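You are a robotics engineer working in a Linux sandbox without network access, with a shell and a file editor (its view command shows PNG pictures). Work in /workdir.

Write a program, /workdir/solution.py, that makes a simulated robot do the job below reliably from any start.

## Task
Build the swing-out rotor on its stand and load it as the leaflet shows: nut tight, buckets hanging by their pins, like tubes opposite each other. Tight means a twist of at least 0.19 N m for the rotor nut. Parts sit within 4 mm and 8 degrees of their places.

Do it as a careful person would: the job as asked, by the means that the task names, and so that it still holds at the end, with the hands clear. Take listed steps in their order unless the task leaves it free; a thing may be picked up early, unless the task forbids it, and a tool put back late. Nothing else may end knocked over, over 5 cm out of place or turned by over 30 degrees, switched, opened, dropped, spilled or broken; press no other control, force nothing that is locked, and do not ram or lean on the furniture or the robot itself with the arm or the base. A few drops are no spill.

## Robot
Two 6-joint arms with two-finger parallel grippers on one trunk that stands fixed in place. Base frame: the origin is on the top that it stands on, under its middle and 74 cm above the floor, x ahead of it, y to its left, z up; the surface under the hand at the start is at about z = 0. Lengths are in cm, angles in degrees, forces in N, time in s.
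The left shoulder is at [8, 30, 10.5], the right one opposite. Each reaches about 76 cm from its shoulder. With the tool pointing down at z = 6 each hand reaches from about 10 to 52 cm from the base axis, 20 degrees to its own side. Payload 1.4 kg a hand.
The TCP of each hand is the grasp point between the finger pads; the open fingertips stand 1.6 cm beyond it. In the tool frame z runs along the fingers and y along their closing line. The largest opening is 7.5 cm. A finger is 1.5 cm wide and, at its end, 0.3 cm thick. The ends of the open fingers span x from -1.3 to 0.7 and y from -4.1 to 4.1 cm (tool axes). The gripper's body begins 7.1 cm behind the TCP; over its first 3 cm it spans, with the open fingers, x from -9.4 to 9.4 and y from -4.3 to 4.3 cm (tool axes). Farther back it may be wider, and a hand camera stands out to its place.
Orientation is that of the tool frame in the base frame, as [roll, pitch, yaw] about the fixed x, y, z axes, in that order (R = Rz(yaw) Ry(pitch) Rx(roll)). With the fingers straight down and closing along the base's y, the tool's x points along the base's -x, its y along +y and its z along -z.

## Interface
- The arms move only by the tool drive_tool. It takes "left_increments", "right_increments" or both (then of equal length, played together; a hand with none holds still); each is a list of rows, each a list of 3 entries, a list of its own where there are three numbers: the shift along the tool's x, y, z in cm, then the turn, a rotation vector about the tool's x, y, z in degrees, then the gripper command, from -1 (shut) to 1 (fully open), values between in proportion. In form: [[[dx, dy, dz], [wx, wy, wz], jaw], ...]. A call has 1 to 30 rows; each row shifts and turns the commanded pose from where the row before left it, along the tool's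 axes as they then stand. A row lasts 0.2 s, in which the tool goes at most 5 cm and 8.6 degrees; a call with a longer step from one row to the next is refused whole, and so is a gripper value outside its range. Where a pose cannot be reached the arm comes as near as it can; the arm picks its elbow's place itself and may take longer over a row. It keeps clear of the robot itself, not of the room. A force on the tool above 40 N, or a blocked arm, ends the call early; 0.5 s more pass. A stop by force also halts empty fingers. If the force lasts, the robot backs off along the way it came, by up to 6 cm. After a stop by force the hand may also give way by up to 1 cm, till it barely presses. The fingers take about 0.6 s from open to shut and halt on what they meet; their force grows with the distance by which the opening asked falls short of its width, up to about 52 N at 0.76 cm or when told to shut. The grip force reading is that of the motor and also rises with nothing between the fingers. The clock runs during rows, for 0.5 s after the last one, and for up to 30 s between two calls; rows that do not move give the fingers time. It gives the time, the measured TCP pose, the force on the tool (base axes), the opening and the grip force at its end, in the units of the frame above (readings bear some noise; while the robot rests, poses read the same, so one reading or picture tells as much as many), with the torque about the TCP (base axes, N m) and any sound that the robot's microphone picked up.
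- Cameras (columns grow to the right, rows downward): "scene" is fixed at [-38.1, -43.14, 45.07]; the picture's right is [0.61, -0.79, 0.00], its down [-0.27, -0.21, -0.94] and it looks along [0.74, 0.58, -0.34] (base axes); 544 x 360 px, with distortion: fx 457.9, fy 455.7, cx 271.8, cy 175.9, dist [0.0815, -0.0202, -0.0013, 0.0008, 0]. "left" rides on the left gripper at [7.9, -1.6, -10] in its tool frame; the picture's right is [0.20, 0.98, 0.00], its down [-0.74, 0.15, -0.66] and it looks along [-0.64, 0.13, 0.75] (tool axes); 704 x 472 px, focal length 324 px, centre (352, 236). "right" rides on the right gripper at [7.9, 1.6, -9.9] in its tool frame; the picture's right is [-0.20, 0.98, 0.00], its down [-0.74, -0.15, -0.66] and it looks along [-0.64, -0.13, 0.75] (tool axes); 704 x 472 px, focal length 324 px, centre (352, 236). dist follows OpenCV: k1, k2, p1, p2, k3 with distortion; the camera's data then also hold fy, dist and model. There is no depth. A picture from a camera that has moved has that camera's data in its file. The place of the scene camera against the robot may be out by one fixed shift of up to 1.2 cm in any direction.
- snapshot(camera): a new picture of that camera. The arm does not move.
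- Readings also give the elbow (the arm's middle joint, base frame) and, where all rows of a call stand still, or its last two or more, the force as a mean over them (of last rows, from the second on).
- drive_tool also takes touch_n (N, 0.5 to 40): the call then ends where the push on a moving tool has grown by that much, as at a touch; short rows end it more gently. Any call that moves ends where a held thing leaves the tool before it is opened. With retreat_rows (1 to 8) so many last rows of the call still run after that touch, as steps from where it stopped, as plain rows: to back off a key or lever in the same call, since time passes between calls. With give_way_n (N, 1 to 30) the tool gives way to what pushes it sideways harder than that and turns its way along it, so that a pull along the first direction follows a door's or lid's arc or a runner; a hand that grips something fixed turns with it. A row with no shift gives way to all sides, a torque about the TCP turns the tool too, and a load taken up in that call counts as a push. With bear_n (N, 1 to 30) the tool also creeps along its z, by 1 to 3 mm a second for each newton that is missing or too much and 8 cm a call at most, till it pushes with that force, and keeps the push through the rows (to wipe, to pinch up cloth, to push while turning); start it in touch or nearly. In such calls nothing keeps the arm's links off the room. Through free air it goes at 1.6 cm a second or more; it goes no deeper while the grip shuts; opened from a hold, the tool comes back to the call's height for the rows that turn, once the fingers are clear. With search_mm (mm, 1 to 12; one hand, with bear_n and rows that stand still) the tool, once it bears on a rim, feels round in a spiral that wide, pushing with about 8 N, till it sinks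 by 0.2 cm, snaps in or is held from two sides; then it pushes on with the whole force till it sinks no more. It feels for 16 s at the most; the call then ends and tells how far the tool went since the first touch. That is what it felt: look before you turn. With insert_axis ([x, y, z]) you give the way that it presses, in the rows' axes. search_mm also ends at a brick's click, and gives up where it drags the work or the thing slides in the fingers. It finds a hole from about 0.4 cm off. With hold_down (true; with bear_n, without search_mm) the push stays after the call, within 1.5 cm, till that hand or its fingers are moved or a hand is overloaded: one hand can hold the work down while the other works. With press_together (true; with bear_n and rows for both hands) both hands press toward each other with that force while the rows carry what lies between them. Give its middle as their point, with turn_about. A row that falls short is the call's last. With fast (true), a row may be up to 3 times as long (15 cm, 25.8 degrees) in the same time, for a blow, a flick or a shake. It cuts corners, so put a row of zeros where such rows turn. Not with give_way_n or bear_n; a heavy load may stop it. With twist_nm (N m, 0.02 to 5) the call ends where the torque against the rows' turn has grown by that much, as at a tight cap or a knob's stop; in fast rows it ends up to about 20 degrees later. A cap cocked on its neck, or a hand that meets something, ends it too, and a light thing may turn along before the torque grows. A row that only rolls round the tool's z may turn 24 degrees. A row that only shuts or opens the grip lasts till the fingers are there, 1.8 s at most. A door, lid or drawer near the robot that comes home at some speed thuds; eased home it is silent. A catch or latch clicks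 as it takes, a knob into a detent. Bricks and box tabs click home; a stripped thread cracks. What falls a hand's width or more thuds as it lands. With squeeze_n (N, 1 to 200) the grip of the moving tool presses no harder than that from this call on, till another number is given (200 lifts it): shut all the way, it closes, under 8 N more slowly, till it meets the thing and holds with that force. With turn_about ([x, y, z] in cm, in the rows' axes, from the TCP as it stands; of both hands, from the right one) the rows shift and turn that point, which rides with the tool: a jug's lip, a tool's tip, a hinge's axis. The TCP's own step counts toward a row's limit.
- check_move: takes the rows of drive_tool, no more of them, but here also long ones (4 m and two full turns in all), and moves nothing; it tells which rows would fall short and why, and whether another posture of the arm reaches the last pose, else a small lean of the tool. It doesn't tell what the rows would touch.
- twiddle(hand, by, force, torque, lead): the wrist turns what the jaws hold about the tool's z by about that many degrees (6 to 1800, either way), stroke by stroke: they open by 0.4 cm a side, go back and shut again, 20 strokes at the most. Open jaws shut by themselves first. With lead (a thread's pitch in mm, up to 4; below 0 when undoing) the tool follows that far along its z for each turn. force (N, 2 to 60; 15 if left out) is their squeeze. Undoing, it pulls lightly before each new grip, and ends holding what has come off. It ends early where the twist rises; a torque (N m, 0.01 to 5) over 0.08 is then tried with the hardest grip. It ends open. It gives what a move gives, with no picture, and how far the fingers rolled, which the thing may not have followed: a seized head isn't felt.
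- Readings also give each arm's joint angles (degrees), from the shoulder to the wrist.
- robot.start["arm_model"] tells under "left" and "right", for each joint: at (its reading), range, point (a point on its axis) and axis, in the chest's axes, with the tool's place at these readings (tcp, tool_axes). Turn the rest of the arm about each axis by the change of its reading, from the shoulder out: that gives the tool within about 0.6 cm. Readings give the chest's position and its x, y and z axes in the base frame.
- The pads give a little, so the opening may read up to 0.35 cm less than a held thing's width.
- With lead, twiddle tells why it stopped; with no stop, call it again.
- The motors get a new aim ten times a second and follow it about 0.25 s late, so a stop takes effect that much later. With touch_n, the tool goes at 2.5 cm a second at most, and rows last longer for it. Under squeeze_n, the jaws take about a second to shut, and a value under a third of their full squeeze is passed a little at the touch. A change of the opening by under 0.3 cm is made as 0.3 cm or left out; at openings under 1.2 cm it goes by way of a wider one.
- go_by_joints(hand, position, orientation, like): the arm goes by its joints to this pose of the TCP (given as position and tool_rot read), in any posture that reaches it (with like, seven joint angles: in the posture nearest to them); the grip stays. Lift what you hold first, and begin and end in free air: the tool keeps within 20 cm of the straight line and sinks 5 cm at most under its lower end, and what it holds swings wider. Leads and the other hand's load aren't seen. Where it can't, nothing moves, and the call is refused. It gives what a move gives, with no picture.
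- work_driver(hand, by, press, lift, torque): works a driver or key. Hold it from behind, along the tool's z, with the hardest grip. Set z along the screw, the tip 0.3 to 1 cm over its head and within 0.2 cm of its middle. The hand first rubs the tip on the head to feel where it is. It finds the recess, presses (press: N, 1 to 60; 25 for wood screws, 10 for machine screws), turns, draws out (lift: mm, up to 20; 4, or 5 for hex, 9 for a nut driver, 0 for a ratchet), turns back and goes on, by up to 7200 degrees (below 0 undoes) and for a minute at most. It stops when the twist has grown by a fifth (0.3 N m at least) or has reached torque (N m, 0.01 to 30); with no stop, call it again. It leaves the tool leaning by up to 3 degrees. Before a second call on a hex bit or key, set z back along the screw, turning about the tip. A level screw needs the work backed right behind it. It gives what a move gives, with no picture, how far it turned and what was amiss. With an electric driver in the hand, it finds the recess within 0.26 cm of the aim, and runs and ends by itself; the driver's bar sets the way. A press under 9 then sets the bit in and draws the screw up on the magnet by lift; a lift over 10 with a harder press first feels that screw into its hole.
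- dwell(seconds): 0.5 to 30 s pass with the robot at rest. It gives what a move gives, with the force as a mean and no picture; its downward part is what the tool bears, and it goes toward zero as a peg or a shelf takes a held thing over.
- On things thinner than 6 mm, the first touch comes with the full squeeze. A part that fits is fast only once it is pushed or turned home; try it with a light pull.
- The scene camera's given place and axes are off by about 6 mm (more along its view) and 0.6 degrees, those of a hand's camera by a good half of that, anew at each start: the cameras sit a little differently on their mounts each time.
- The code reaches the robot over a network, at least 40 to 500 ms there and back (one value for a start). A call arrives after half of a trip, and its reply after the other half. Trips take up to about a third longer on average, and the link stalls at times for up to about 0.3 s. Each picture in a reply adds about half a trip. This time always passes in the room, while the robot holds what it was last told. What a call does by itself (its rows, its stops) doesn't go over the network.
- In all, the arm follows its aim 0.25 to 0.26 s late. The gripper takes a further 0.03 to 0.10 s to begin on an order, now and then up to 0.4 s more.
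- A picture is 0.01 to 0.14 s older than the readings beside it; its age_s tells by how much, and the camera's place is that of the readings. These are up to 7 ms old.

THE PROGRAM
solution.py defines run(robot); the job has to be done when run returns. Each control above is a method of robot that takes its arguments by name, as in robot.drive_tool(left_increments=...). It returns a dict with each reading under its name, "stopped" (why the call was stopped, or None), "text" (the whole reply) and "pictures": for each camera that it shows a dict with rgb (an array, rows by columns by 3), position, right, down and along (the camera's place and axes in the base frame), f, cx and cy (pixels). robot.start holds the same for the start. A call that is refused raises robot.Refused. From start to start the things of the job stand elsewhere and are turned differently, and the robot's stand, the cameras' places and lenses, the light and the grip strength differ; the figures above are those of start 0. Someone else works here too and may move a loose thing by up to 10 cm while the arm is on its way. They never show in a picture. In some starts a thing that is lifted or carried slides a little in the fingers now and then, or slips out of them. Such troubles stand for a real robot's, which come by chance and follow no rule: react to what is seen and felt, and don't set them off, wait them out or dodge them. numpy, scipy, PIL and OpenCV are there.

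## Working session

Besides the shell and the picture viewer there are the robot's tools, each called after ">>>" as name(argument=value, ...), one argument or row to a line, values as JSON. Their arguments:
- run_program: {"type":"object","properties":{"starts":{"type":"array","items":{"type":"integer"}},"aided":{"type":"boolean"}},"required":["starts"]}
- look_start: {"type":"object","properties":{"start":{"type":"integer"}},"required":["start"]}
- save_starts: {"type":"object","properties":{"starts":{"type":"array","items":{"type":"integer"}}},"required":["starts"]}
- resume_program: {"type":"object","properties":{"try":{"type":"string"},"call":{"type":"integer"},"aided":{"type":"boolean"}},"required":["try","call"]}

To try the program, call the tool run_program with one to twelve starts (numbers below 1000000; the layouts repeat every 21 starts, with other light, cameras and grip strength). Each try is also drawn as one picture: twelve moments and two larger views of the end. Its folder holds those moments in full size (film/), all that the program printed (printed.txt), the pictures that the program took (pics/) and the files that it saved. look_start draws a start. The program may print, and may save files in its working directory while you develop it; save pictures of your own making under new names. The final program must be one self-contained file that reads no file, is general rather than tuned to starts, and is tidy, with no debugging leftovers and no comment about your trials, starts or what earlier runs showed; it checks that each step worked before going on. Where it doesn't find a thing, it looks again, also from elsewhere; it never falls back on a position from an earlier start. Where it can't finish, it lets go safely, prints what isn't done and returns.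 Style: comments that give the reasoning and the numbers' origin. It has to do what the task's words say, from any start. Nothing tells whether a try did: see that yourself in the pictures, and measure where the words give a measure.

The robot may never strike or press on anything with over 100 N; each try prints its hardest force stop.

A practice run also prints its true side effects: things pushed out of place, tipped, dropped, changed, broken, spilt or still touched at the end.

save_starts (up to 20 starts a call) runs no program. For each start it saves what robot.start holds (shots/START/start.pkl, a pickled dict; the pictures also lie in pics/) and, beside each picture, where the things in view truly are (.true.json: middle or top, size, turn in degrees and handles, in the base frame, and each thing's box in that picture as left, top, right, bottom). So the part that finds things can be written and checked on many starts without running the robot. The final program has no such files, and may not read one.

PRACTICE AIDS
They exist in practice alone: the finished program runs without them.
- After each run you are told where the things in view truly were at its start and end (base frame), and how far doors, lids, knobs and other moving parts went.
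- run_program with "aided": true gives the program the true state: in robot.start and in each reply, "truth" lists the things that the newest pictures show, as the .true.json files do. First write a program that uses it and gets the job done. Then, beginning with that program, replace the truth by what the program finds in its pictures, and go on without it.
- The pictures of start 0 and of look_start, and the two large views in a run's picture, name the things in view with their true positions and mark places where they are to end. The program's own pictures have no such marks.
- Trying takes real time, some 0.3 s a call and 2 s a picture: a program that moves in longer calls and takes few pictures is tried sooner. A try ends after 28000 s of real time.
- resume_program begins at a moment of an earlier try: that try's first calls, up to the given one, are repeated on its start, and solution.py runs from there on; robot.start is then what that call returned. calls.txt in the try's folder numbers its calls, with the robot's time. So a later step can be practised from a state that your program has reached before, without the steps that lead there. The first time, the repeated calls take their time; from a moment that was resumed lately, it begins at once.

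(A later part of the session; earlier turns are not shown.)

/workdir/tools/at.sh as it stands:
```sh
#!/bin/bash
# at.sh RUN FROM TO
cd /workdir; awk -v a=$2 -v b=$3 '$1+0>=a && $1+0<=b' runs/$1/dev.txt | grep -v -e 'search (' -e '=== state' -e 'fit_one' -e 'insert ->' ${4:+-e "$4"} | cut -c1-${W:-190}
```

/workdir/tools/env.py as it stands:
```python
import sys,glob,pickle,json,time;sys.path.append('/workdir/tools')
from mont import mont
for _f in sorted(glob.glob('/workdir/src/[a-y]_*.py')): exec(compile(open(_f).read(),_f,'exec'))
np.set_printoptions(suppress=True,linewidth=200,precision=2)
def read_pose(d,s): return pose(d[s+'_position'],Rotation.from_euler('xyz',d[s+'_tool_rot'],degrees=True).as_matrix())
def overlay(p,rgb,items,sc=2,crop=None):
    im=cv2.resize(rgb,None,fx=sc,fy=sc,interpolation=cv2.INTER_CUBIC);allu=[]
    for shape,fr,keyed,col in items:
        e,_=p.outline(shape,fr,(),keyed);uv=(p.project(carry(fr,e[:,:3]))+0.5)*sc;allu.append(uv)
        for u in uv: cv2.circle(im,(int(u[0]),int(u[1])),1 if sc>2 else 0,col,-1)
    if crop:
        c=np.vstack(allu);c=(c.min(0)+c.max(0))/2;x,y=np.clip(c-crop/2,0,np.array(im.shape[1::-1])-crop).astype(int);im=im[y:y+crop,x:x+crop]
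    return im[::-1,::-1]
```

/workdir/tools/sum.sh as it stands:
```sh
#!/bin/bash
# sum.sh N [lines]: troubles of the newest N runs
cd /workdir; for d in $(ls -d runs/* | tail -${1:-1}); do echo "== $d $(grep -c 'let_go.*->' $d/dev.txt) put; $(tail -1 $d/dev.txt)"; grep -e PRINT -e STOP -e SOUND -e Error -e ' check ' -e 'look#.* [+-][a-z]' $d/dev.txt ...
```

>>> run_program(
  starts=[49,50,51,52,53,54],
)

```text
start 49: the program ran to its end; ended at 1704 s after 601 calls; force stops 0; side effects: none; picture: runs/030_start49/film.png
truly, at the start (base frame, cm): rotor stand middle [33.2, 14.5, 6.3], turned 75.0 degrees; collar middle [22.4, -2.9, 0.6], turned -87.0 degrees; rotor middle [26.9, 33.6, 1.3], turned -103.0 degrees; thick washer middle [24.3, -21.2, 0.4], turned -160.0 degrees; swing bucket middle [26.9, 47.8, 4.0], turned 127.0 degrees; tube sleeve middle [29.4, 2.8, 4.3], turned -85.0 degrees; yellow tube middle [40.4, -6.8, 6.6], turned -99.0 degrees; swing bucket middle [35.9, 54.5, 4.0], turned -42.0 degrees; tube sleeve middle [9.5, -8.9, 4.3], turned 8.0 degrees; red tube middle [38.3, -19.8, 6.6], turned -99.0 degrees; swing bucket middle [45.5, 39.8, 4.0], turned -114.0 degrees; tube sleeve middle [16.6, 7.0, 4.3], turned -50.0 degrees; yellow tube middle [39.7, -11.2, 6.6], turned -99.0 degrees; swing bucket middle [40.9, 27.5, 4.0], turned -10.0 degrees; red tube middle [39.0, -15.5, 6.6], turned -99.0 degrees; tube holder middle [39.4, -13.3, 3.5], turned -99.0 degrees
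truly, at the end (base frame, cm): rotor stand middle [33.2, 14.5, 6.3], turned 75.0 degrees; collar middle [34.2, 27.8, 1.7], turned -176.0 degrees; rotor middle [26.9, 33.6, 1.3], turned -103.0 degrees; thick washer middle [24.3, -21.2, 0.4], turned -160.0 degrees; swing bucket middle [26.9, 47.8, 4.0], turned 127.0 degrees; tube sleeve middle [29.4, 2.8, 4.3], turned -85.0 degrees; yellow tube middle [40.4, -6.8, 6.6], turned -99.0 degrees; swing bucket middle [35.9, 54.5, 4.0], turned -42.0 degrees; tube sleeve middle [9.5, -8.9, 4.3], turned 8.0 degrees; red tube middle [38.3, -19.8, 6.6], turned -99.0 degrees; swing bucket middle [45.5, 39.8, 4.0], turned -114.0 degrees; tube sleeve middle [16.6, 7.0, 4.3], turned -50.0 degrees; yellow tube middle [39.7, -11.2, 6.6], turned -99.0 degrees; swing bucket middle [40.9, 27.5, 4.0], turned -10.0 degrees; tube sleeve middle [30.8, -4.3, 4.3], turned 141.0 degrees; red tube middle [39.0, -15.5, 6.6], turned -99.0 degrees
the collar has moved away
no collar can be found
no collar can be found
no collar can be found
no collar can be found
the left arm was stopped: stopped in row 21 (left hand): the held thing left the tool; the commanded pose is now the measured one
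no collar can be found
no collar can be found
no collar can be found
no collar can be found
no collar can be found
no collar can be found
no collar can be found
Given up: no collar can be found. Not done: 1 x collar, 1 x rotor, 1 x washer, 1 x nut, 4 x bucket, 4 x sleeve, 2 x red tube, 2 x yellow tube, tightening the nut.

start 50: the program ran to its end; ended at 1838 s after 908 calls; force stops 0; side effects: none; picture: runs/030_start50/film.png
truly, at the start (base frame, cm): rotor stand middle [39.4, 22.1, 6.3], turned -140.0 degrees; collar middle [22.1, 15.6, 0.6], turned 163.0 degrees; rotor middle [46.8, 39.1, 1.3], turned -145.0 degrees; thick washer middle [42.2, -17.7, 0.4], turned -105.0 degrees; swing bucket middle [40.2, 62.9, 4.0], turned 57.0 degrees; tube sleeve middle [36.5, 5.9, 4.3], turned 54.0 degrees; yellow tube middle [32.2, -1.1, 6.6], turned -131.0 degrees; swing bucket middle [58.2, 54.8, 4.0], turned -131.0 degrees; tube sleeve middle [8.1, -8.5, 4.3], turned -101.0 degrees; red tube middle [23.7, -11.1, 6.6], turned -131.0 degrees; swing bucket middle [70.6, 30.2, 4.0], turned 143.0 degrees; tube sleeve middle [16.7, -1.4, 4.3], turned 23.0 degrees; yellow tube middle [29.4, -4.4, 6.6], turned -131.0 degrees; swing bucket middle [59.5, 21.8, 4.0], turned -64.0 degrees; tube sleeve middle [25.3, 7.9, 4.3], turned -70.0 degrees; red tube middle [26.5, -7.7, 6.6], turned -131.0 degrees
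truly, at the end (base frame, cm): rotor stand middle [39.4, 22.1, 6.3], turned -140.0 degrees; rotor middle [39.4, 22.1, 9.1], turned -138.0 degrees; thick washer middle [39.4, 22.1, 10.8], turned 146.0 degrees; swing bucket middle [43.8, 17.4, 6.7], turned -48.0 degrees; tube sleeve middle [35.3, 27.0, 7.8], turned 101.0 degrees; yellow tube middle [43.9, 17.4, 10.0], turned -54.0 degrees; swing bucket middle [34.8, 17.8, 6.7], turned -138.0 degrees; tube sleeve middle [34.8, 17.8, 7.8], turned -19.0 degrees; red tube middle [34.8, 17.8, 10.1], turned -77.0 degrees; swing bucket middle [35.2, 26.9, 6.7], turned 133.0 degrees; tube sleeve middle [44.3, 26.4, 7.8], turned 99.0 degrees; yellow tube middle [35.4, 27.0, 10.1], turned -79.0 degrees; swing bucket middle [44.3, 26.4, 6.7], turned -138.0 degrees; tube sleeve middle [43.9, 17.4, 7.8], turned -36.0 degrees; red tube middle [44.4, 26.4, 10.0], turned -31.0 degrees; rotor nut middle [39.4, 22.1, 12.1], turned 169.0 degrees
the right arm was stopped: stopped in row 8 (right hand): the arm was blocked; the commanded pose is now the measured one
the right arm was stopped: stopped in row 4 (right hand): the arm was blocked; the commanded pose is now the measured one
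the right arm was stopped: stopped in row 3 (right hand): the arm was blocked; the commanded pose is now the measured one
the right arm was stopped: stopped in row 6 (right hand): the arm was blocked; the commanded pose is now the measured one
the arm does not get down to the nut
The rotor is built and loaded.

start 51: the program ran to its end; ended at 2764 s after 1230 calls; force stops 0; side effects: none; picture: runs/030_start51/film.png
truly, at the start (base frame, cm): rotor stand middle [39.9, 17.5, 6.3], turned -77.0 degrees; rotor middle [30.5, 35.0, 1.3], turned -90.0 degrees; thick washer middle [29.3, 5.5, 0.4], turned -5.0 degrees; swing bucket middle [12.3, 42.4, 4.0], turned 40.0 degrees; tube sleeve middle [10.4, 2.3, 4.3], turned 121.0 degrees; yellow tube middle [39.3, 4.0, 6.6], turned -96.0 degrees; tube sleeve middle [17.5, -23.3, 4.3], turned 54.0 degrees; red tube middle [37.9, -9.1, 6.6], turned -96.0 degrees; swing bucket middle [46.6, 43.1, 4.0], turned -81.0 degrees; tube sleeve middle [14.0, 12.6, 4.3], turned 169.0 degrees; yellow tube middle [38.8, -0.3, 6.6], turned -96.0 degrees; swing bucket middle [44.8, 31.3, 4.0], turned 2.0 degrees; tube sleeve middle [40.5, -20.3, 4.3], turned 80.0 degrees; red tube middle [38.4, -4.7, 6.6], turned -96.0 degrees; rotor nut middle [24.7, -10.6, 0.9], turned -55.0 degrees; leaflet middle [63.6, 13.4, 13.3], turned -93.0 degrees
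truly, at the end (base frame, cm): rotor middle [39.9, 17.5, 9.1], turned -79.0 degrees; swing bucket middle [33.6, 16.3, 6.7], turned -169.0 degrees; tube sleeve middle [35.9, -17.1, 1.7], turned 55.0 degrees
the right arm was stopped: stopped in row 6 (right hand): the held thing left the tool; the commanded pose is now the measured one
no sleeve can be found
no sleeve can be found
no sleeve can be found
no sleeve can be found
no sleeve can be found
no sleeve can be found
no sleeve can be found
no sleeve can be found
no sleeve can be found
no sleeve can be found
no sleeve can be found
no sleeve can be found
Given up: no sleeve can be found. Not done: 1 x sleeve, 2 x red tube, 2 x yellow tube.

start 52: the program ran to its end; ended at 1964 s after 977 calls; force stops 0; side effects: ro tube1 is still touched; picture: runs/030_start52/film.png
truly, at the start (base frame, cm): rotor stand middle [30.1, 2.3, 6.3], turned -35.0 degrees; collar middle [31.2, -21.5, 0.6], turned -89.0 degrees; rotor middle [29.4, 24.1, 1.3], turned 25.0 degrees; thick washer middle [17.0, -1.7, 0.4], turned 128.0 degrees; swing bucket middle [15.4, 45.0, 4.0], turned 152.0 degrees; tube sleeve middle [17.7, -30.4, 4.3], turned 36.0 degrees; yellow tube middle [49.5, -11.8, 6.6], turned -106.0 degrees; swing bucket middle [42.5, 44.8, 4.0], turned 100.0 degrees; tube sleeve middle [37.9, -11.0, 4.3], turned 137.0 degrees; red tube middle [45.8, -24.5, 6.6], turned -106.0 degrees; swing bucket middle [51.6, 32.3, 4.0], turned 46.0 degrees; tube sleeve middle [25.3, -35.5, 4.3], turned -177.0 degrees; yellow tube middle [48.3, -16.0, 6.6], turned -106.0 degrees; swing bucket middle [44.0, 15.8, 4.0], turned -6.0 degrees; tube sleeve middle [55.4, -37.4, 4.3], turned 142.0 degrees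; red tube middle [47.1, -20.2, 6.6], turned -106.0 degrees
truly, at the end (base frame, cm): rotor stand middle [30.1, 2.3, 6.3], turned -35.0 degrees; rotor middle [30.1, 2.3, 9.1], turned -38.0 degrees; swing bucket middle [35.2, -1.6, 6.7], turned -38.0 degrees; tube sleeve middle [26.3, -2.9, 7.8], turned 139.0 degrees; yellow tube middle [26.2, -2.9, 10.0], turned -98.0 degrees; swing bucket middle [26.2, -2.9, 6.7], turned 52.0 degrees; tube sleeve middle [35.1, -1.6, 7.8], turned 155.0 degrees; red tube middle [14.9, -43.1, 18.5], turned -150.0 degrees; swing bucket middle [25.1, 6.2, 6.7], turned -38.0 degrees; tube sleeve middle [34.1, 7.3, 7.8], turned -83.0 degrees; yellow tube middle [48.0, -16.6, 6.6], turned -108.0 degrees; swing bucket middle [34.1, 7.3, 6.7], turned 52.0 degrees; tube sleeve middle [25.1, 6.2, 7.8], turned -130.0 degrees; red tube middle [31.1, -7.0, 0.9], turned 134.0 degrees; rotor nut middle [30.1, 2.3, 12.1], turned 95.0 degrees; tube holder middle [47.3, -18.7, 3.5], turned -108.0 degrees
the right hand is held back
the right hand is held back
the right arm fell short
the red tube has slid out of reach of its place
the red tube does not go into its place
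the red tube does not go into its place
Given up: there is no place to put the red tube. Not done: 2 x red tube, 1 x yellow tube.

start 53: the program ran to its end; ended at 1710 s after 890 calls; force stops 0; side effects: ro tube1 is still touched; picture: runs/030_start53/film.png
truly, at the start (base frame, cm): rotor stand middle [38.0, 14.9, 6.3], turned 122.0 degrees; collar middle [22.2, -5.4, 0.6], turned 22.0 degrees; rotor middle [49.9, 27.9, 1.3], turned -135.0 degrees; thick washer middle [13.9, -3.8, 0.4], turned -154.0 degrees; swing bucket middle [58.8, 42.5, 4.0], turned -80.0 degrees; tube sleeve middle [21.5, 28.9, 4.3], turned -93.0 degrees; yellow tube middle [40.7, -4.4, 6.6], turned -134.0 degrees; swing bucket middle [73.5, 36.6, 4.0], turned -17.0 degrees; tube sleeve middle [47.3, 8.3, 4.3], turned 44.0 degrees; red tube middle [31.6, -14.0, 6.6], turned -134.0 degrees; swing bucket middle [73.2, 25.4, 4.0], turned 24.0 degrees; tube sleeve middle [21.0, -17.1, 4.3], turned -149.0 degrees; yellow tube middle [37.7, -7.6, 6.6], turned -134.0 degrees; swing bucket middle [62.1, 20.9, 4.0], turned -113.0 degrees; tube sleeve middle [2.9, -14.5, 4.3], turned -5.0 degrees; red tube middle [34.7, -10.8, 6.6], turned -134.0 degrees
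truly, at the end (base frame, cm): rotor stand middle [38.0, 14.9, 6.3], turned 122.0 degrees; rotor middle [38.0, 14.9, 9.1], turned -145.0 degrees; thick washer middle [37.9, 14.9, 10.8], turned -98.0 degrees; swing bucket middle [41.6, 9.7, 6.7], turned -54.0 degrees; tube sleeve middle [41.5, 9.7, 7.8], turned -158.0 degrees; yellow tube middle [41.5, 9.7, 10.0], turned -111.0 degrees; tube sleeve middle [32.9, 11.1, 7.8], turned 35.0 degrees; red tube middle [15.4, 44.4, 18.0], turned -29.0 degrees; swing bucket middle [32.8, 11.1, 6.7], turned 35.0 degrees; yellow tube middle [37.7, -7.6, 6.6], turned -134.0 degrees; swing bucket middle [43.3, 18.5, 6.7], turned -145.0 degrees; tube sleeve middle [43.3, 18.5, 7.8], turned -40.0 degrees; red tube middle [32.9, 11.1, 10.1], turned -104.0 degrees; rotor nut middle [38.0, 14.9, 12.1], turned 11.0 degrees
the left hand is held back
the left hand is held back
the left arm fell short
the left hand is held back
the left arm fell short
the left hand is held back
the red tube is not seen in the hand
the red tube is not seen in the hand
the red tube is not seen in the hand
Given up: there is no place to put the red tube. Not done: 1 x red tube, 1 x yellow tube.

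start 54: the program ran to its end; ended at 1887 s after 927 calls; force stops 0; side effects: none; picture: runs/030_start54/film.png
truly, at the start (base frame, cm): rotor stand middle [27.1, 16.4, 6.3], turned 153.0 degrees; collar middle [25.3, -26.1, 0.6], turned -79.0 degrees; rotor middle [23.6, 36.8, 1.3], turned -93.0 degrees; thick washer middle [38.1, 2.4, 0.4], turned 100.0 degrees; swing bucket middle [12.0, 58.4, 4.0], turned 147.0 degrees; tube sleeve middle [23.8, -5.3, 4.3], turned -175.0 degrees; yellow tube middle [33.9, -10.5, 6.6], turned -83.0 degrees; swing bucket middle [29.0, 49.5, 4.0], turned -71.0 degrees; tube sleeve middle [47.1, -24.4, 4.3], turned -103.0 degrees; red tube middle [35.5, -23.6, 6.6], turned -83.0 degrees; swing bucket middle [47.4, 41.0, 4.0], turned 81.0 degrees; tube sleeve middle [12.3, 4.5, 4.3], turned 14.0 degrees; yellow tube middle [34.4, -14.8, 6.6], turned -83.0 degrees; swing bucket middle [37.7, 31.4, 4.0], turned -37.0 degrees; tube sleeve middle [46.5, 4.8, 4.3], turned 107.0 degrees; red tube middle [35.0, -19.2, 6.6], turned -83.0 degrees
truly, at the end (base frame, cm): rotor stand middle [27.1, 16.4, 6.3], turned 153.0 degrees; rotor middle [27.2, 16.4, 9.1], turned -119.0 degrees; thick washer middle [27.2, 16.4, 10.8], turned 123.0 degrees; swing bucket middle [32.7, 13.4, 6.7], turned -29.0 degrees; tube sleeve middle [24.2, 10.8, 7.8], turned -159.0 degrees; yellow tube middle [32.7, 13.4, 10.0], turned -54.0 degrees; swing bucket middle [24.2, 10.8, 6.7], turned -119.0 degrees; tube sleeve middle [21.6, 19.6, 7.8], turned -70.0 degrees; red tube middle [30.4, 22.2, 10.1], turned -43.0 degrees; swing bucket middle [21.6, 19.6, 6.7], turned -29.0 degrees; tube sleeve middle [32.7, 13.4, 7.8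], turned 59.0 degrees; yellow tube middle [21.7, 19.5, 10.1], turned -70.0 degrees; swing bucket middle [30.3, 22.0, 6.7], turned 61.0 degrees; tube sleeve middle [30.4, 22.1, 7.8], turned 107.0 degrees; red tube middle [24.3, 10.8, 10.1], turned -102.0 degrees; rotor nut middle [27.1, 16.4, 12.1], turned 99.0 degrees
the rotor does not go into its place
the arm does not get down to the nut
the pins of the bucket are not seen
the sleeve does not go into its place
a washer does not look right
The rotor is built and loaded.
```

```bash
cd /workdir && tools/sum.sh 6
```

```text
== runs/030_start49 0 put;  601  cpu 74 pics 227
 58 look#25 l -collar[23. -4.1 -0. ]
 58 the collar has moved away
 105 no collar can be found
 153 no collar can be found
 201 no collar can be found
 249 no collar can be found
 261 SOUND heard thud
 261 STOP stopped in row 21 (left hand): the held thing left the tool [-0.02, 0.02, 0.04] [-1.1, 0.4, 0.5] gap 0.0
 261 the left arm was stopped: stopped in row 21 (left hand): the held thing left the tool
 308 no collar can be found
 356 no collar can be found
 404 no collar can be found
 452 no collar can be found
 500 no collar can be found
== runs/030_start50 18 put;  908  cpu 129 pics 220
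 107 STOP stopped in row 8 (right hand): the arm was blocked [0.06, 0.01, -0.01] [-0.7, 1.0, 0.5] gap 4.44
 107 the right arm was stopped: stopped in row 8 (right hand): the arm was blocked
 110 STOP stopped in row 4 (right hand): the arm was blocked [0.01, -0.01, -0.04] [0.3, 1.4, -1.0] gap 4.44
 110 the right arm was stopped: stopped in row 4 (right hand): the arm was blocked
 113 STOP stopped in row 3 (right hand): the arm was blocked [0.02, 0.02, 0.0] [-0.3, 0.2, 0.3] gap 4.44
 113 the right arm was stopped: stopped in row 3 (right hand): the arm was blocked
 116 STOP stopped in row 6 (right hand): the arm was blocked [-0.02, 0.04, 0.03] [-0.4, -1.0, 0.7] gap 4.44
 116 the right arm was stopped: stopped in row 6 (right hand): the arm was blocked
 176 the arm does not get down to the nut
 187 look#60 l -sleeve[ 7.6 -8. -0. ]
 617 look#140 l +sleeve[ 7.6 -8. -0. ]
 905 The rotor is built and loaded.
== runs/030_start51 11 put; 1230  cpu 158 pics 367
 649 STOP stopped in row 6 (right hand): the held thing left the tool [-0.01, 0.04, -0.03] [1.5, 0.0, -0.6] gap 2.63
 649 the right arm was stopped: stopped in row 6 (right hand): the held thing left the tool
 697 no sleeve can be found
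 745 no sleeve can be found
 793 no sleeve can be found
 841 no sleeve can be found
 889 no sleeve can be found
 937 no sleeve can be found
 985 no sleeve can be found
1033 no sleeve can be found
1081 no sleeve can be found
1129 no sleeve can be found
1177 no sleeve can be found
1225 no sleeve can be found
== runs/030_start52 14 put;  977  cpu 138 pics 240
 725 the right hand is held back
 756 check yellow tube[26.6 -2.9 4.2] -> 
 781 the right hand is held back
 784 the right arm fell short
 804 look#191 r -red tube[ 47.5 -20. 0.7]
 867 the red tube has slid out of reach of its place
 899 the red tube does not go into its place
 938 the red tube does not go into its place
 940 Given up: there is no place to put the red tube. Not done: 2 x red tube, 1 x yellow tube.
== runs/030_start53 17 put;  890  cpu 135 pics 212
 606 the left hand is held back
 612 the left hand is held back
 615 the left arm fell short
 621 the left hand is held back
 625 the left arm fell short
 802 the left hand is held back
 875 the red tube is not seen in the hand
 879 the red tube is not seen in the hand
 883 the red tube is not seen in the hand
 885 Given up: there is no place to put the red tube. Not done: 1 x red tube, 1 x yellow tube.
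== runs/030_start54 16 put;  927  cpu 148 pics 227
 152 the rotor does not go into its place
 200 the arm does not get down to the nut
 529 the pins of the bucket are not seen
 720 the sleeve does not go into its place
 924 a washer does not look right
 924 The rotor is built and loaded.
```

```bash
cd /workdir && tools/at.sh 030_start49 45 64 | cut -c1-330; python3 tools/show.py 030_start49 23 24 25 26 -w 2 -s 1
```

```text
  45  survey ->   24.4s
  45  leaflet[59.4  9.1 -0. ]/8y-84 stand[33.9 13.6 -0. ]/8y-14 sleeve[30.1  1.7  0. ]/10 bucket[41.6 26.8 -0. ]/8 bucket[27.2 47.2  0. ]/7y128 bucket[36.4 54.1 -0. ]/7 rotor[27.4 32.8  0. ]
  45  [array([0.1, 0.2, 0.4, 0.7, 2.4, 1.2]), array([ 0.2,  0.2,  0.6,  0.3, -0.8, -1. ])]
  45  search .. ->  
  48   look#21 l T sta q0.75 s0.75 x9
  50   look#22 l T sta q0.77 s0.77 x12
  50  inspect stand[33.9 13.6  0. ] 2 -> ((),()) 
  50  plan collar[23.  -4.1 -0. ] seat(stand [33.9 13.6  6.6]) -> (8.82,L,(22,3),seat(stand [33.9 13.6  6.6])) 
  52   look#23 l T col q0.91 s1.00 x6
  54   look#24 l T col q0.81 s1.00 x16
  57   arrive z1.7 [-1.2  0.3 -1.1] [-0.4  0.  -0.8] rot 0.3
  58   look#25 l F col q0.79 s1.00 x59 | *sle q0.73 s0.83 x7 | *sle q0.88 s0.40 x8 -collar[23.  -4.1 -0. ]
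  58  pick L collar[23.  -4.1 -0. ] (22,3) !! the collar has moved away
  58  PRINT the collar has moved away
  60  recover ->  
  62   look#26 l  
  64   look#27 l  nut q0.39 s0.75 x0
```

View /workdir/pics/show.png

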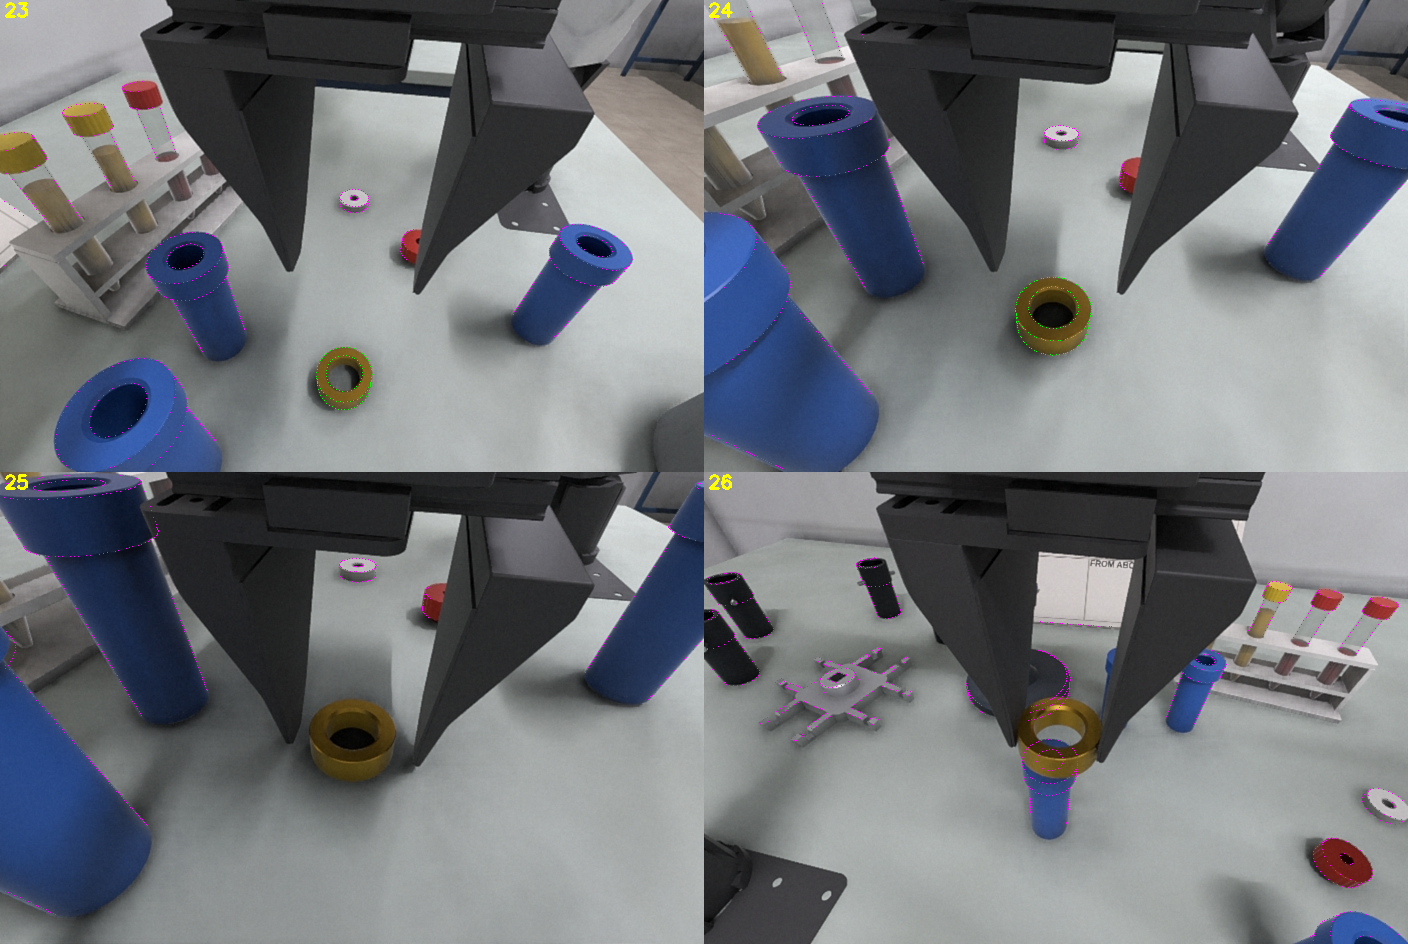

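```bash
cd /workdir && wc -l src/*.py && cat src/a_base.py src/b_shapes.py
```

```text
   145 src/a_base.py
   225 src/b_shapes.py
   258 src/c_picture.py
    60 src/e_kin.py
   368 src/f_map.py
   130 src/g_arm.py
   187 src/h_plan.py
   198 src/i_look.py
   564 src/j_job.py
    31 src/kin0.py
    75 src/vis0.py
  2241 total
"""Builds the swing-out rotor on its stand and loads it.

The leaflet's order: collar, rotor, washer, nut (tight), four buckets, four sleeves, four tubes
with like tubes opposite each other.

The arms' readings are some degrees off, and the fits are a fraction of a millimetre wide, so all
is measured by the hand cameras: models of the parts are fitted to the edges in each picture, and
one Kalman filter keeps the places of the parts together with the errors of both arms. A held part
and its seat are measured in the same picture, where most of what is left of those errors cancels.

Lengths are in cm and angles in degrees. A pose is a 4 x 4 matrix in the base frame; a part's own
frame has its origin in the middle of its underside.
"""
import collections
import contextlib
import itertools
import math

import cv2
import numpy as np
from scipy.spatial.transform import Rotation

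EYE3 = np.eye(3)
EX, EY, EZ = EYE3
inv = np.linalg.inv


def norm(v):
    return np.sqrt(np.einsum("...i,...i", v, v))


def unit(v):
    return v / (norm(v)[..., None] + 1e-12)


def wrap(angle, period=360.0):
    return (angle + period / 2) % period - period / 2


def rot(vector):
    """The matrix of a rotation vector."""
    return Rotation.from_rotvec(vector, degrees=True).as_matrix()


def rotvec(matrix):
    return Rotation.from_matrix(matrix[..., :3, :3]).as_rotvec(degrees=True)


def pose(place=(0, 0, 0), axes=EYE3):
    place, axes = np.asarray(place, float), np.asarray(axes, float)
    out = np.zeros(np.broadcast_shapes(place.shape[:-1], axes.shape[:-2]) + (4, 4))
    out[..., :3, :3], out[..., :3, 3], out[..., 3, 3] = axes, place, 1
    return out


def upright(place, yaw=0.0):
    return pose(place, rot(yaw * EZ))


def raised(frame, height):
    return pose(np.multiply.outer(height, EZ)) @ frame


def about(point, vector):
    """The motion that turns by a rotation vector about a point."""
    turn = rot(vector)
    return pose(point - turn @ point, turn)


def carry(frame, points):
    """Points given in a frame (or in each of several), in the frame's parent."""
    points = np.asarray(points, float)
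    if frame.ndim == 2:
        return points @ frame[:3, :3].T + frame[:3, 3]
    return points @ frame[:, :3, :3].transpose(0, 2, 1) + frame[:, None, :3, 3]


def nudged(frame, step, pivot):
    """A pose shifted by step[:3] and turned by step[3:] about the pivot."""
    return pose(step[:3]) @ about(pivot, step[3:]) @ frame


def step_between(old, new, pivot):
    """The step that nudged() needs to get from one pose to the other."""
    motion = new @ inv(old)
    return np.r_[carry(motion, pivot) - pivot, rotvec(motion)]


def lever(arm):
    """Turns a step about one point into the same step about a point that lies `arm` from it."""
    out = np.tile(np.eye(6), (*np.shape(arm)[:-1], 1, 1))
    out[..., :3, 3:] = np.radians(np.cross(np.asarray(arm)[..., None, :], EYE3))
    return out


def in_axes(frame):
    """Turns a step in a frame's own axes into the same step in its parent's axes."""
    out = np.zeros((*frame.shape[:-2], 6, 6))
    out[..., :3, :3] = out[..., 3:, 3:] = frame[..., :3, :3]
    return out


def between(old, new, shift=3.0, turn=6.0):
    """Poses on the straight way to a new one, at most this shift and turn apart."""
    step = step_between(old, new, old[:3, 3])
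    count = int(max(norm(step[:3]) / shift, norm(step[3:]) / turn)) + 1
    return [nudged(old, step * (k + 1) / count, old[:3, 3]) for k in range(count)]


def yaw_of(frame):
    return math.degrees(math.atan2(frame[1, 0], frame[0, 0]))


def tilt_of(frame):
    return math.degrees(math.acos(np.clip(frame[2, 2], -1, 1)))


def heading(yaw):
    yaw = np.radians(yaw)
    return np.stack([np.cos(yaw), np.sin(yaw), 0 * yaw], -1)


def hand_axes(yaw, pitch):
    """Tool axes with a level closing line and the fingers `pitch` ahead of straight down."""
    yaw, pitch = np.broadcast_arrays(yaw, np.radians(pitch))
    ahead, sin, cos = heading(yaw), np.sin(pitch)[..., None], np.cos(pitch)[..., None]
    return np.stack([-cos * ahead - sin * EZ, heading(yaw + 90), sin * ahead - cos * EZ], -1)


def hand_angles(frame):
    """Yaw and pitch of a tool pose, as hand_axes() takes them."""
    yaw = math.degrees(math.atan2(-frame[0, 1], frame[1, 1]))
    return yaw, math.degrees(math.atan2(frame[:3, 2] @ heading(yaw), -frame[2, 2]))


class Stuck(Exception):
    """The job cannot be finished."""


class Trouble(Exception):
    """A step did not work; it may be tried again."""


class NoWay(Trouble):
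    """A move could not be planned, so nothing has moved."""
# ---------------------------------------------------------------------------- the parts' shapes
# The sizes were measured in close-up pictures of the parts.

def ring(radius, z, count, start=0.0, sweep=360.0):
    return radius * heading(start + sweep * (np.arange(count) + 0.5) / count) + z * EZ


def corners(half_x, half_y, z):
    return [(x * half_x, y * half_y, z) for x, y in ((1, 1), (-1, 1), (-1, -1), (1, -1), (1, 1))]


def slab(start, way, low, high):
    """Where a ray enters and leaves the space between two parallel planes."""
    way = np.where(abs(way) < 1e-9, 1e-9, way)
    a, b = (low - start) / way, (high - start) / way
    return np.minimum(a, b), np.maximum(a, b)


class Shape:
    """A kind of part: its edges, the solids that hide what lies behind it, and its colour."""

    def __init__(self, name, count, radius, height, colour=None, period=0.0, spacing=0.1):
        self.name, self.count, self.radius, self.height = name, count, radius, height
        self.colour = colour  # ranges of log(R/G), log(B/G) and log(G), against the table's
        self.period = period  # the turn after which it looks the same again; 0 if it is round
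        self.spacing = spacing
        self.middle = height / 2 * EZ
        self.fixed = np.zeros((0, 7))  # point, tangent, and 1 for an edge that shows the turn
        self.walls, self.drums, self.boxes = [], np.zeros((0, 3)), np.zeros((0, 2, 3))
        self.inside = self.outside = None

    def circle(self, radius, z, frame=np.eye(4), keyed=False):
        points = ring(radius, 0, int(2 * math.pi * radius / self.spacing))
        tangents = unit(np.cross(EZ, points)) @ frame[:3, :3].T
        self.fixed = np.r_[self.fixed, np.c_[carry(frame, points + z * EZ), tangents,
                                             np.full(len(points), keyed)]]
        return self

    def samples(self, a, b, keyed):
        count = max(2, int(norm(b - a) / self.spacing))
        return np.c_[a + np.outer((np.arange(count) + 0.5) / count, b - a),
                     np.tile([*unit(b - a), keyed], (count, 1))]

    def path(self, points, yaw=0.0):
        points = carry(upright((0, 0, 0), yaw), points)
        self.fixed = np.vstack([self.fixed, *(self.samples(a, b, True)
                                              for a, b in zip(points, points[1:]))])
        return self

    def solid(self, radius, low, high):
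        """A round part whose edges are too faint or hidden to be measured."""
        self.drums = np.r_[self.drums, [(radius, low, high)]]
        return self

    def drum(self, radius, low, high, rims=(True, True)):
        self.walls.append((radius, low, high, np.eye(4), False))
        for z in itertools.compress((low, high), rims):
            self.circle(radius, z)
        return self.solid(radius, low, high)

    def box(self, low, high, yaw=0.0):
        ends = carry(upright((0, 0, 0), yaw), [low, high])
        self.boxes = np.r_[self.boxes, [[ends.min(0), ends.max(0)]]]
        return self

    def probes(self, inside, foot, head, bottom=0.0):
        """Points that show its colour and points that do not, for a view along its own x."""
        sides = [(0, s * (r + 0.55), z) for s in (1, -1)
                 for r, z in np.linspace((foot, bottom), (head, self.height), 5)]
        self.inside = np.vstack([ring(r, z, 8) for r, z in inside])
        self.outside = np.r_[ring(head + 0.7, self.height, 5, -75, 150), sides,
                             ring(foot + 0.7, bottom, 5, 105, 150)]
        return self

    def edges(self, eye):
        """The fixed edges, and the outlines of the round walls as seen from the eye."""
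        found = [self.fixed]
        for radius, low, high, frame, keyed in self.walls:
            x, y, _ = carry(inv(frame), eye)
            if math.hypot(x, y) > radius:
                graze = math.acos(radius / math.hypot(x, y))
                for foot in radius * heading(np.degrees(math.atan2(y, x) + np.r_[graze, -graze])):
                    found.append(self.samples(*carry(frame, foot + np.outer((low, high), EZ)),
                                              keyed))
        return np.vstack(found)

    def hides(self, points, eye, margin):
        """Which points its solids, grown by the margin, hide from the eye."""
        way = eye - points
        radius, low, high = self.drums.T[:, :, None]
        a = (way[:, :2] ** 2).sum(1) + 1e-12
        b = (points[:, :2] * way[:, :2]).sum(1)
        root = b * b - a * ((points[:, :2] ** 2).sum(1) - (radius + margin) ** 2)
        half = np.sqrt(np.maximum(root, 0))
        enter, leave = slab(points[:, 2], way[:, 2], low - margin, high + margin)
        hidden = (np.maximum(np.maximum(enter, (-b - half) / a), 0)
                  < np.minimum(np.minimum(leave, (half - b) / a), 1)).any(0)
        enter, leave = slab(points, way, self.boxes[:, :1] - margin, self.boxes[:, 1:] + margin)
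        return hidden | (np.maximum(enter.max(2), 0) < np.minimum(leave.min(2), 1)).any(0)

    def distance(self, points):
        """How far points in its own frame are from its solids."""
        radius, low, high = self.drums.T[:, :, None]
        beyond = np.stack([norm(points[:, :2]) - radius,
                           np.maximum(low - points[:, 2], points[:, 2] - high)], -1)
        past = np.maximum(self.boxes[:, :1] - points, points - self.boxes[:, 1:])
        return np.r_[norm(np.maximum(beyond, 0)), norm(np.maximum(past, 0))].min(0)


SHOULDER, SHAFT_TOP, STUD_TOP = 6.6, 10.25, 12.5  # heights on the stand
FORK_RADIUS, FORK_FLOOR, PIN_HEIGHT, PIN_RADIUS = 6.36, 0.45, 5.8, 0.3
PALE = ((0.018, 0.09), (0.0, 0.09))  # bare metal is neutral, and the table a little green


def make_stand():
    stand = Shape("stand", 1, 6.2, STUD_TOP, ((-0.14, 0.05), (0.05, 0.24), (-1.6, -0.5)), 90)
    stand.drum(6.2, 0, 1.2).circle(5.8, 1.62).drum(1.28, 2.9, SHOULDER + 0.05, (False, True))
    stand.solid(5.8, 0, 1.6).solid(1.7, 0, 2.3)
    stand.drum(0.375, SHAFT_TOP, STUD_TOP - 0.1, (False, False)).circle(0.3, STUD_TOP)
    stand.box((-0.67, -0.67, SHOULDER), (0.67, 0.67, SHAFT_TOP))
    for yaw in range(0, 360, 90):
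        stand.path([(0.67, 0.67, SHOULDER + 0.05), (0.67, 0.67, SHAFT_TOP)], yaw)
        for z in (SHOULDER + 0.05, SHAFT_TOP):
            stand.path([(0.67, -0.67, z), (0.67, 0.67, z)], yaw)
    stand.inside = np.r_[ring(5.7, 1.2, 16), ring(3, 1.6, 8), ring(0.7, 5.5, 4)]
    stand.outside = np.r_[ring(6.8, 1.4, 6, 20, 70), ring(6.8, 1.4, 6, -90, 70),
                          ring(6.8, 0, 12, 90, 180)]
    return stand


def make_rotor():
    rotor = Shape("rotor", 1, 8.2, 2.6, (*PALE, (-0.55, 0.35)), 90, 0.13)
    rotor.drum(1.78, 1.2, 2.55, (False, False)).circle(1.72, 2.6)
    rotor.box((-3.6, -3.6, 0), (3.6, 3.6, 1.18))
    inside, outside = [], []
    for yaw in range(0, 360, 90):
        rotor.path([(0.725, -0.725, 2.6), (0.725, 0.725, 2.6)], yaw)
        rotor.path([(3.6, -1.9, 1.18), (3.6, 1.9, 1.18)], yaw)
        for y, (x0, x1) in itertools.product((2.455, -2.455), ((3.6, 5.89), (6.83, 7.7))):
            block = np.add(corners((x1 - x0) / 2, 0.358, 1.16), ((x0 + x1) / 2, y, 0))
            rotor.path(block if x0 > 4 else block[[2, 3, 0, 1]], yaw)
            rotor.box((x0, y - 0.35, 0), (x1, y + 0.35, 1.16), yaw)
        turn = upright((0, 0, 0), yaw)
        inside += [carry(turn, [(x, y, 0.8) for x in (2.6, 4.4, 5.4, 7.2) for y in (2.45, -2.45)])]
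        outside += [carry(turn, [(5.2, 0, 0.6), (6.4, 0.9, 0.6), (6.4, -0.9, 0.6), (7.6, 0, 0.6),
                                 (4.5, 4.5, 0.6), (6.5, 4, 0.6), (6.5, -4, 0.6), (9, 2.45, 0.6)])]
    rotor.inside, rotor.outside = np.vstack(inside), np.vstack(outside)
    return rotor


def make_bucket():
    bucket = Shape("bucket", 4, 2.0, 8.0, ((-0.3, 0.3), (-0.3, 0.35), (-9, -0.8)), 180)
    bucket.drum(1.754, 0.1, 5.31, (True, False)).drum(2.0, 5.31, 8.0).circle(1.63, 8.0)
    for side in (90, -90):
        pin = pose(PIN_HEIGHT * EZ, rot(side * EX))
        bucket.walls.append((0.29, 2.0, 2.9, pin, True))
        bucket.circle(0.29, 2.9, pin, keyed=True)
    bucket.box((-0.18, -2.85, PIN_HEIGHT - 0.18), (0.18, 2.85, PIN_HEIGHT + 0.18))
    return bucket.probes([(1.3, 0.7), (1.3, 3), (1.5, 5.5), (1.5, 7.7)], 1.75, 2.0)


def make_tube(name, colour):
    tube = Shape(name, 2, 1.1, 11.9, colour)
    tube.drum(1.08, 10.69, 11.9).drum(0.745, 2.0, 10.69, (False, False))
    tube.middle = 11.3 * EZ
    return tube.probes([(0.6, 11.0), (0.6, 11.7)], 1.0, 1.0, bottom=10.7)


def make_leaflet():
    """An easel whose printed face looks along its own -y and leans back by 20 degrees."""
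    leaflet = Shape("leaflet", 1, 23.0, 26.5, ((0.032, 0.13), (-0.06, 0.05), (-0.6, 0.7)), 360, 0.4)
    foot, top = np.array([0, -9.65, 0.05]), np.array([0, 0, 26.5])

    def face(across, up):
        return foot + up * (top - foot) + across * EX

    leaflet.path([face(-21, 0.7), face(-21, 0), face(21, 0), face(21, 0.7)])
    for up in np.arange(0.05, 1, 0.1):
        leaflet.box((-21, -9.65 * (1 - up) + 0.5, 0), (21, 9.65 * (1 - up), 26.5 * up))
    return leaflet


YELLOW, RED = ((0.1, 0.45), (-1.6, -0.4)), ((0.55, 1.7), (-0.45, 0.15))
STAND, ROTOR, BUCKET, LEAFLET = make_stand(), make_rotor(), make_bucket(), make_leaflet()
COLLAR = Shape("collar", 1, 1.7, 1.2, (*YELLOW, (-1.5, 0.1))).drum(1.7, 0, 1.2).circle(1.12, 1.2)
COLLAR.probes([(1.4, 1.2), (1.4, 0.7)], 1.7, 1.7)
WASHER = Shape("washer", 1, 1.5, 0.8, (*PALE, (-0.3, 0.9))).drum(1.5, 0, 0.8).circle(0.42, 0.8)
WASHER.probes([(1.1, 0.8), (0.8, 0.8)], 1.5, 1.5)
NUT = Shape("nut", 1, 1.6, 1.8, (*RED, (-2.4, -0.7))).drum(1.56, 0.6, 1.8).circle(0.39, 1.8)
NUT.solid(1.0, 0, 0.6).probes([(1.1, 1.8), (1.1, 0.9)], 1.6, 1.6, bottom=0.3)
SLEEVE = Shape("sleeve", 4, 1.8, 8.6, ((-0.9, -0.18), (0.3, 0.9), (-2, 0.3)))
SLEEVE.drum(1.463, 0.2, 7.25, (False, False)).drum(1.8, 7.25, 8.6).circle(0.864, 8.6)
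SLEEVE.probes([(1.0, 1), (1.0, 3.5), (1.0, 6), (1.35, 8.5)], 1.46, 1.8)
RED_TUBE = make_tube("red tube", (*RED, (-1.8, -0.3)))
YELLOW_TUBE = make_tube("yellow tube", (*YELLOW, (-0.7, 0.7)))
TUBES = (RED_TUBE, YELLOW_TUBE)
TUBE_FOOT, TUBE_SPACING = 0.6, 4.4  # in the rack
TABLE = Shape("table", 1, 0.0, 0.0, ((-0.04, 0.022), (-0.045, 0.035), (-0.7, 0.5)))
RACK = Shape("rack", 1, 9.5, 7.0).box((-9, -3.1, 0), (9, 3.1, 7))
PARTS = (STAND, SLEEVE, BUCKET, ROTOR, *TUBES, NUT, COLLAR, WASHER)

# How each part is held: its width there, the lowest height on it that the fingertips may reach
# (clear of the table, the rotor's plate, the fork or the bucket's rim), and the squeeze in N.
Grip = collections.namedtuple("Grip", "width floor squeeze")
GRIPS = {COLLAR: Grip(3.4, 0.18, 20), ROTOR: Grip(3.6, 1.38, 35), WASHER: Grip(3.0, 0.14, 20),
         NUT: Grip(3.2, 0.35, 20), BUCKET: Grip(4.0, 6.55, 25), SLEEVE: Grip(3.6, 7.45, 20),
         RED_TUBE: Grip(2.2, 10.3, 14), YELLOW_TUBE: Grip(2.2, 10.3, 14)}

# The fingers in the tool frame, as (x, distance outward from the pad, z).
OPEN = 7.5
FINGER_OUTLINE = np.array([(-3.377, 0, -2.3), (-0.724, 0, 1.392), (0.498, 0, 1.502),
                           (0.65, 0.233, 1.431), (0.74, 0.668, -1.405), (0.851, 2.06, -5.0)])
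FINGER_SOLIDS = (np.r_[FINGER_OUTLINE[:5], [(0.75, 0, -2.3)]],
                 np.r_[FINGER_OUTLINE[[0, 4, 5]], [(0.85, 2.45, -6.1), (0.75, 0, -6.8),
                                                   (-9, 0, -6.5), (-4, 2.45, -6.8)]],
                 np.array(list(itertools.product((-7.5, -1), (-4.9, 2.6), (-6.1, -7.5)))))


def on_fingers(points, gap):
    return [(points + gap / 2 * EY) * (1, side, 1) for side in (1, -1)]


FINGERS = Shape("fingers", 1, 8.0, 0.0, period=360)
FINGERS.path(on_fingers(FINGER_OUTLINE, OPEN)[0]).path(on_fingers(FINGER_OUTLINE, OPEN)[1])
```

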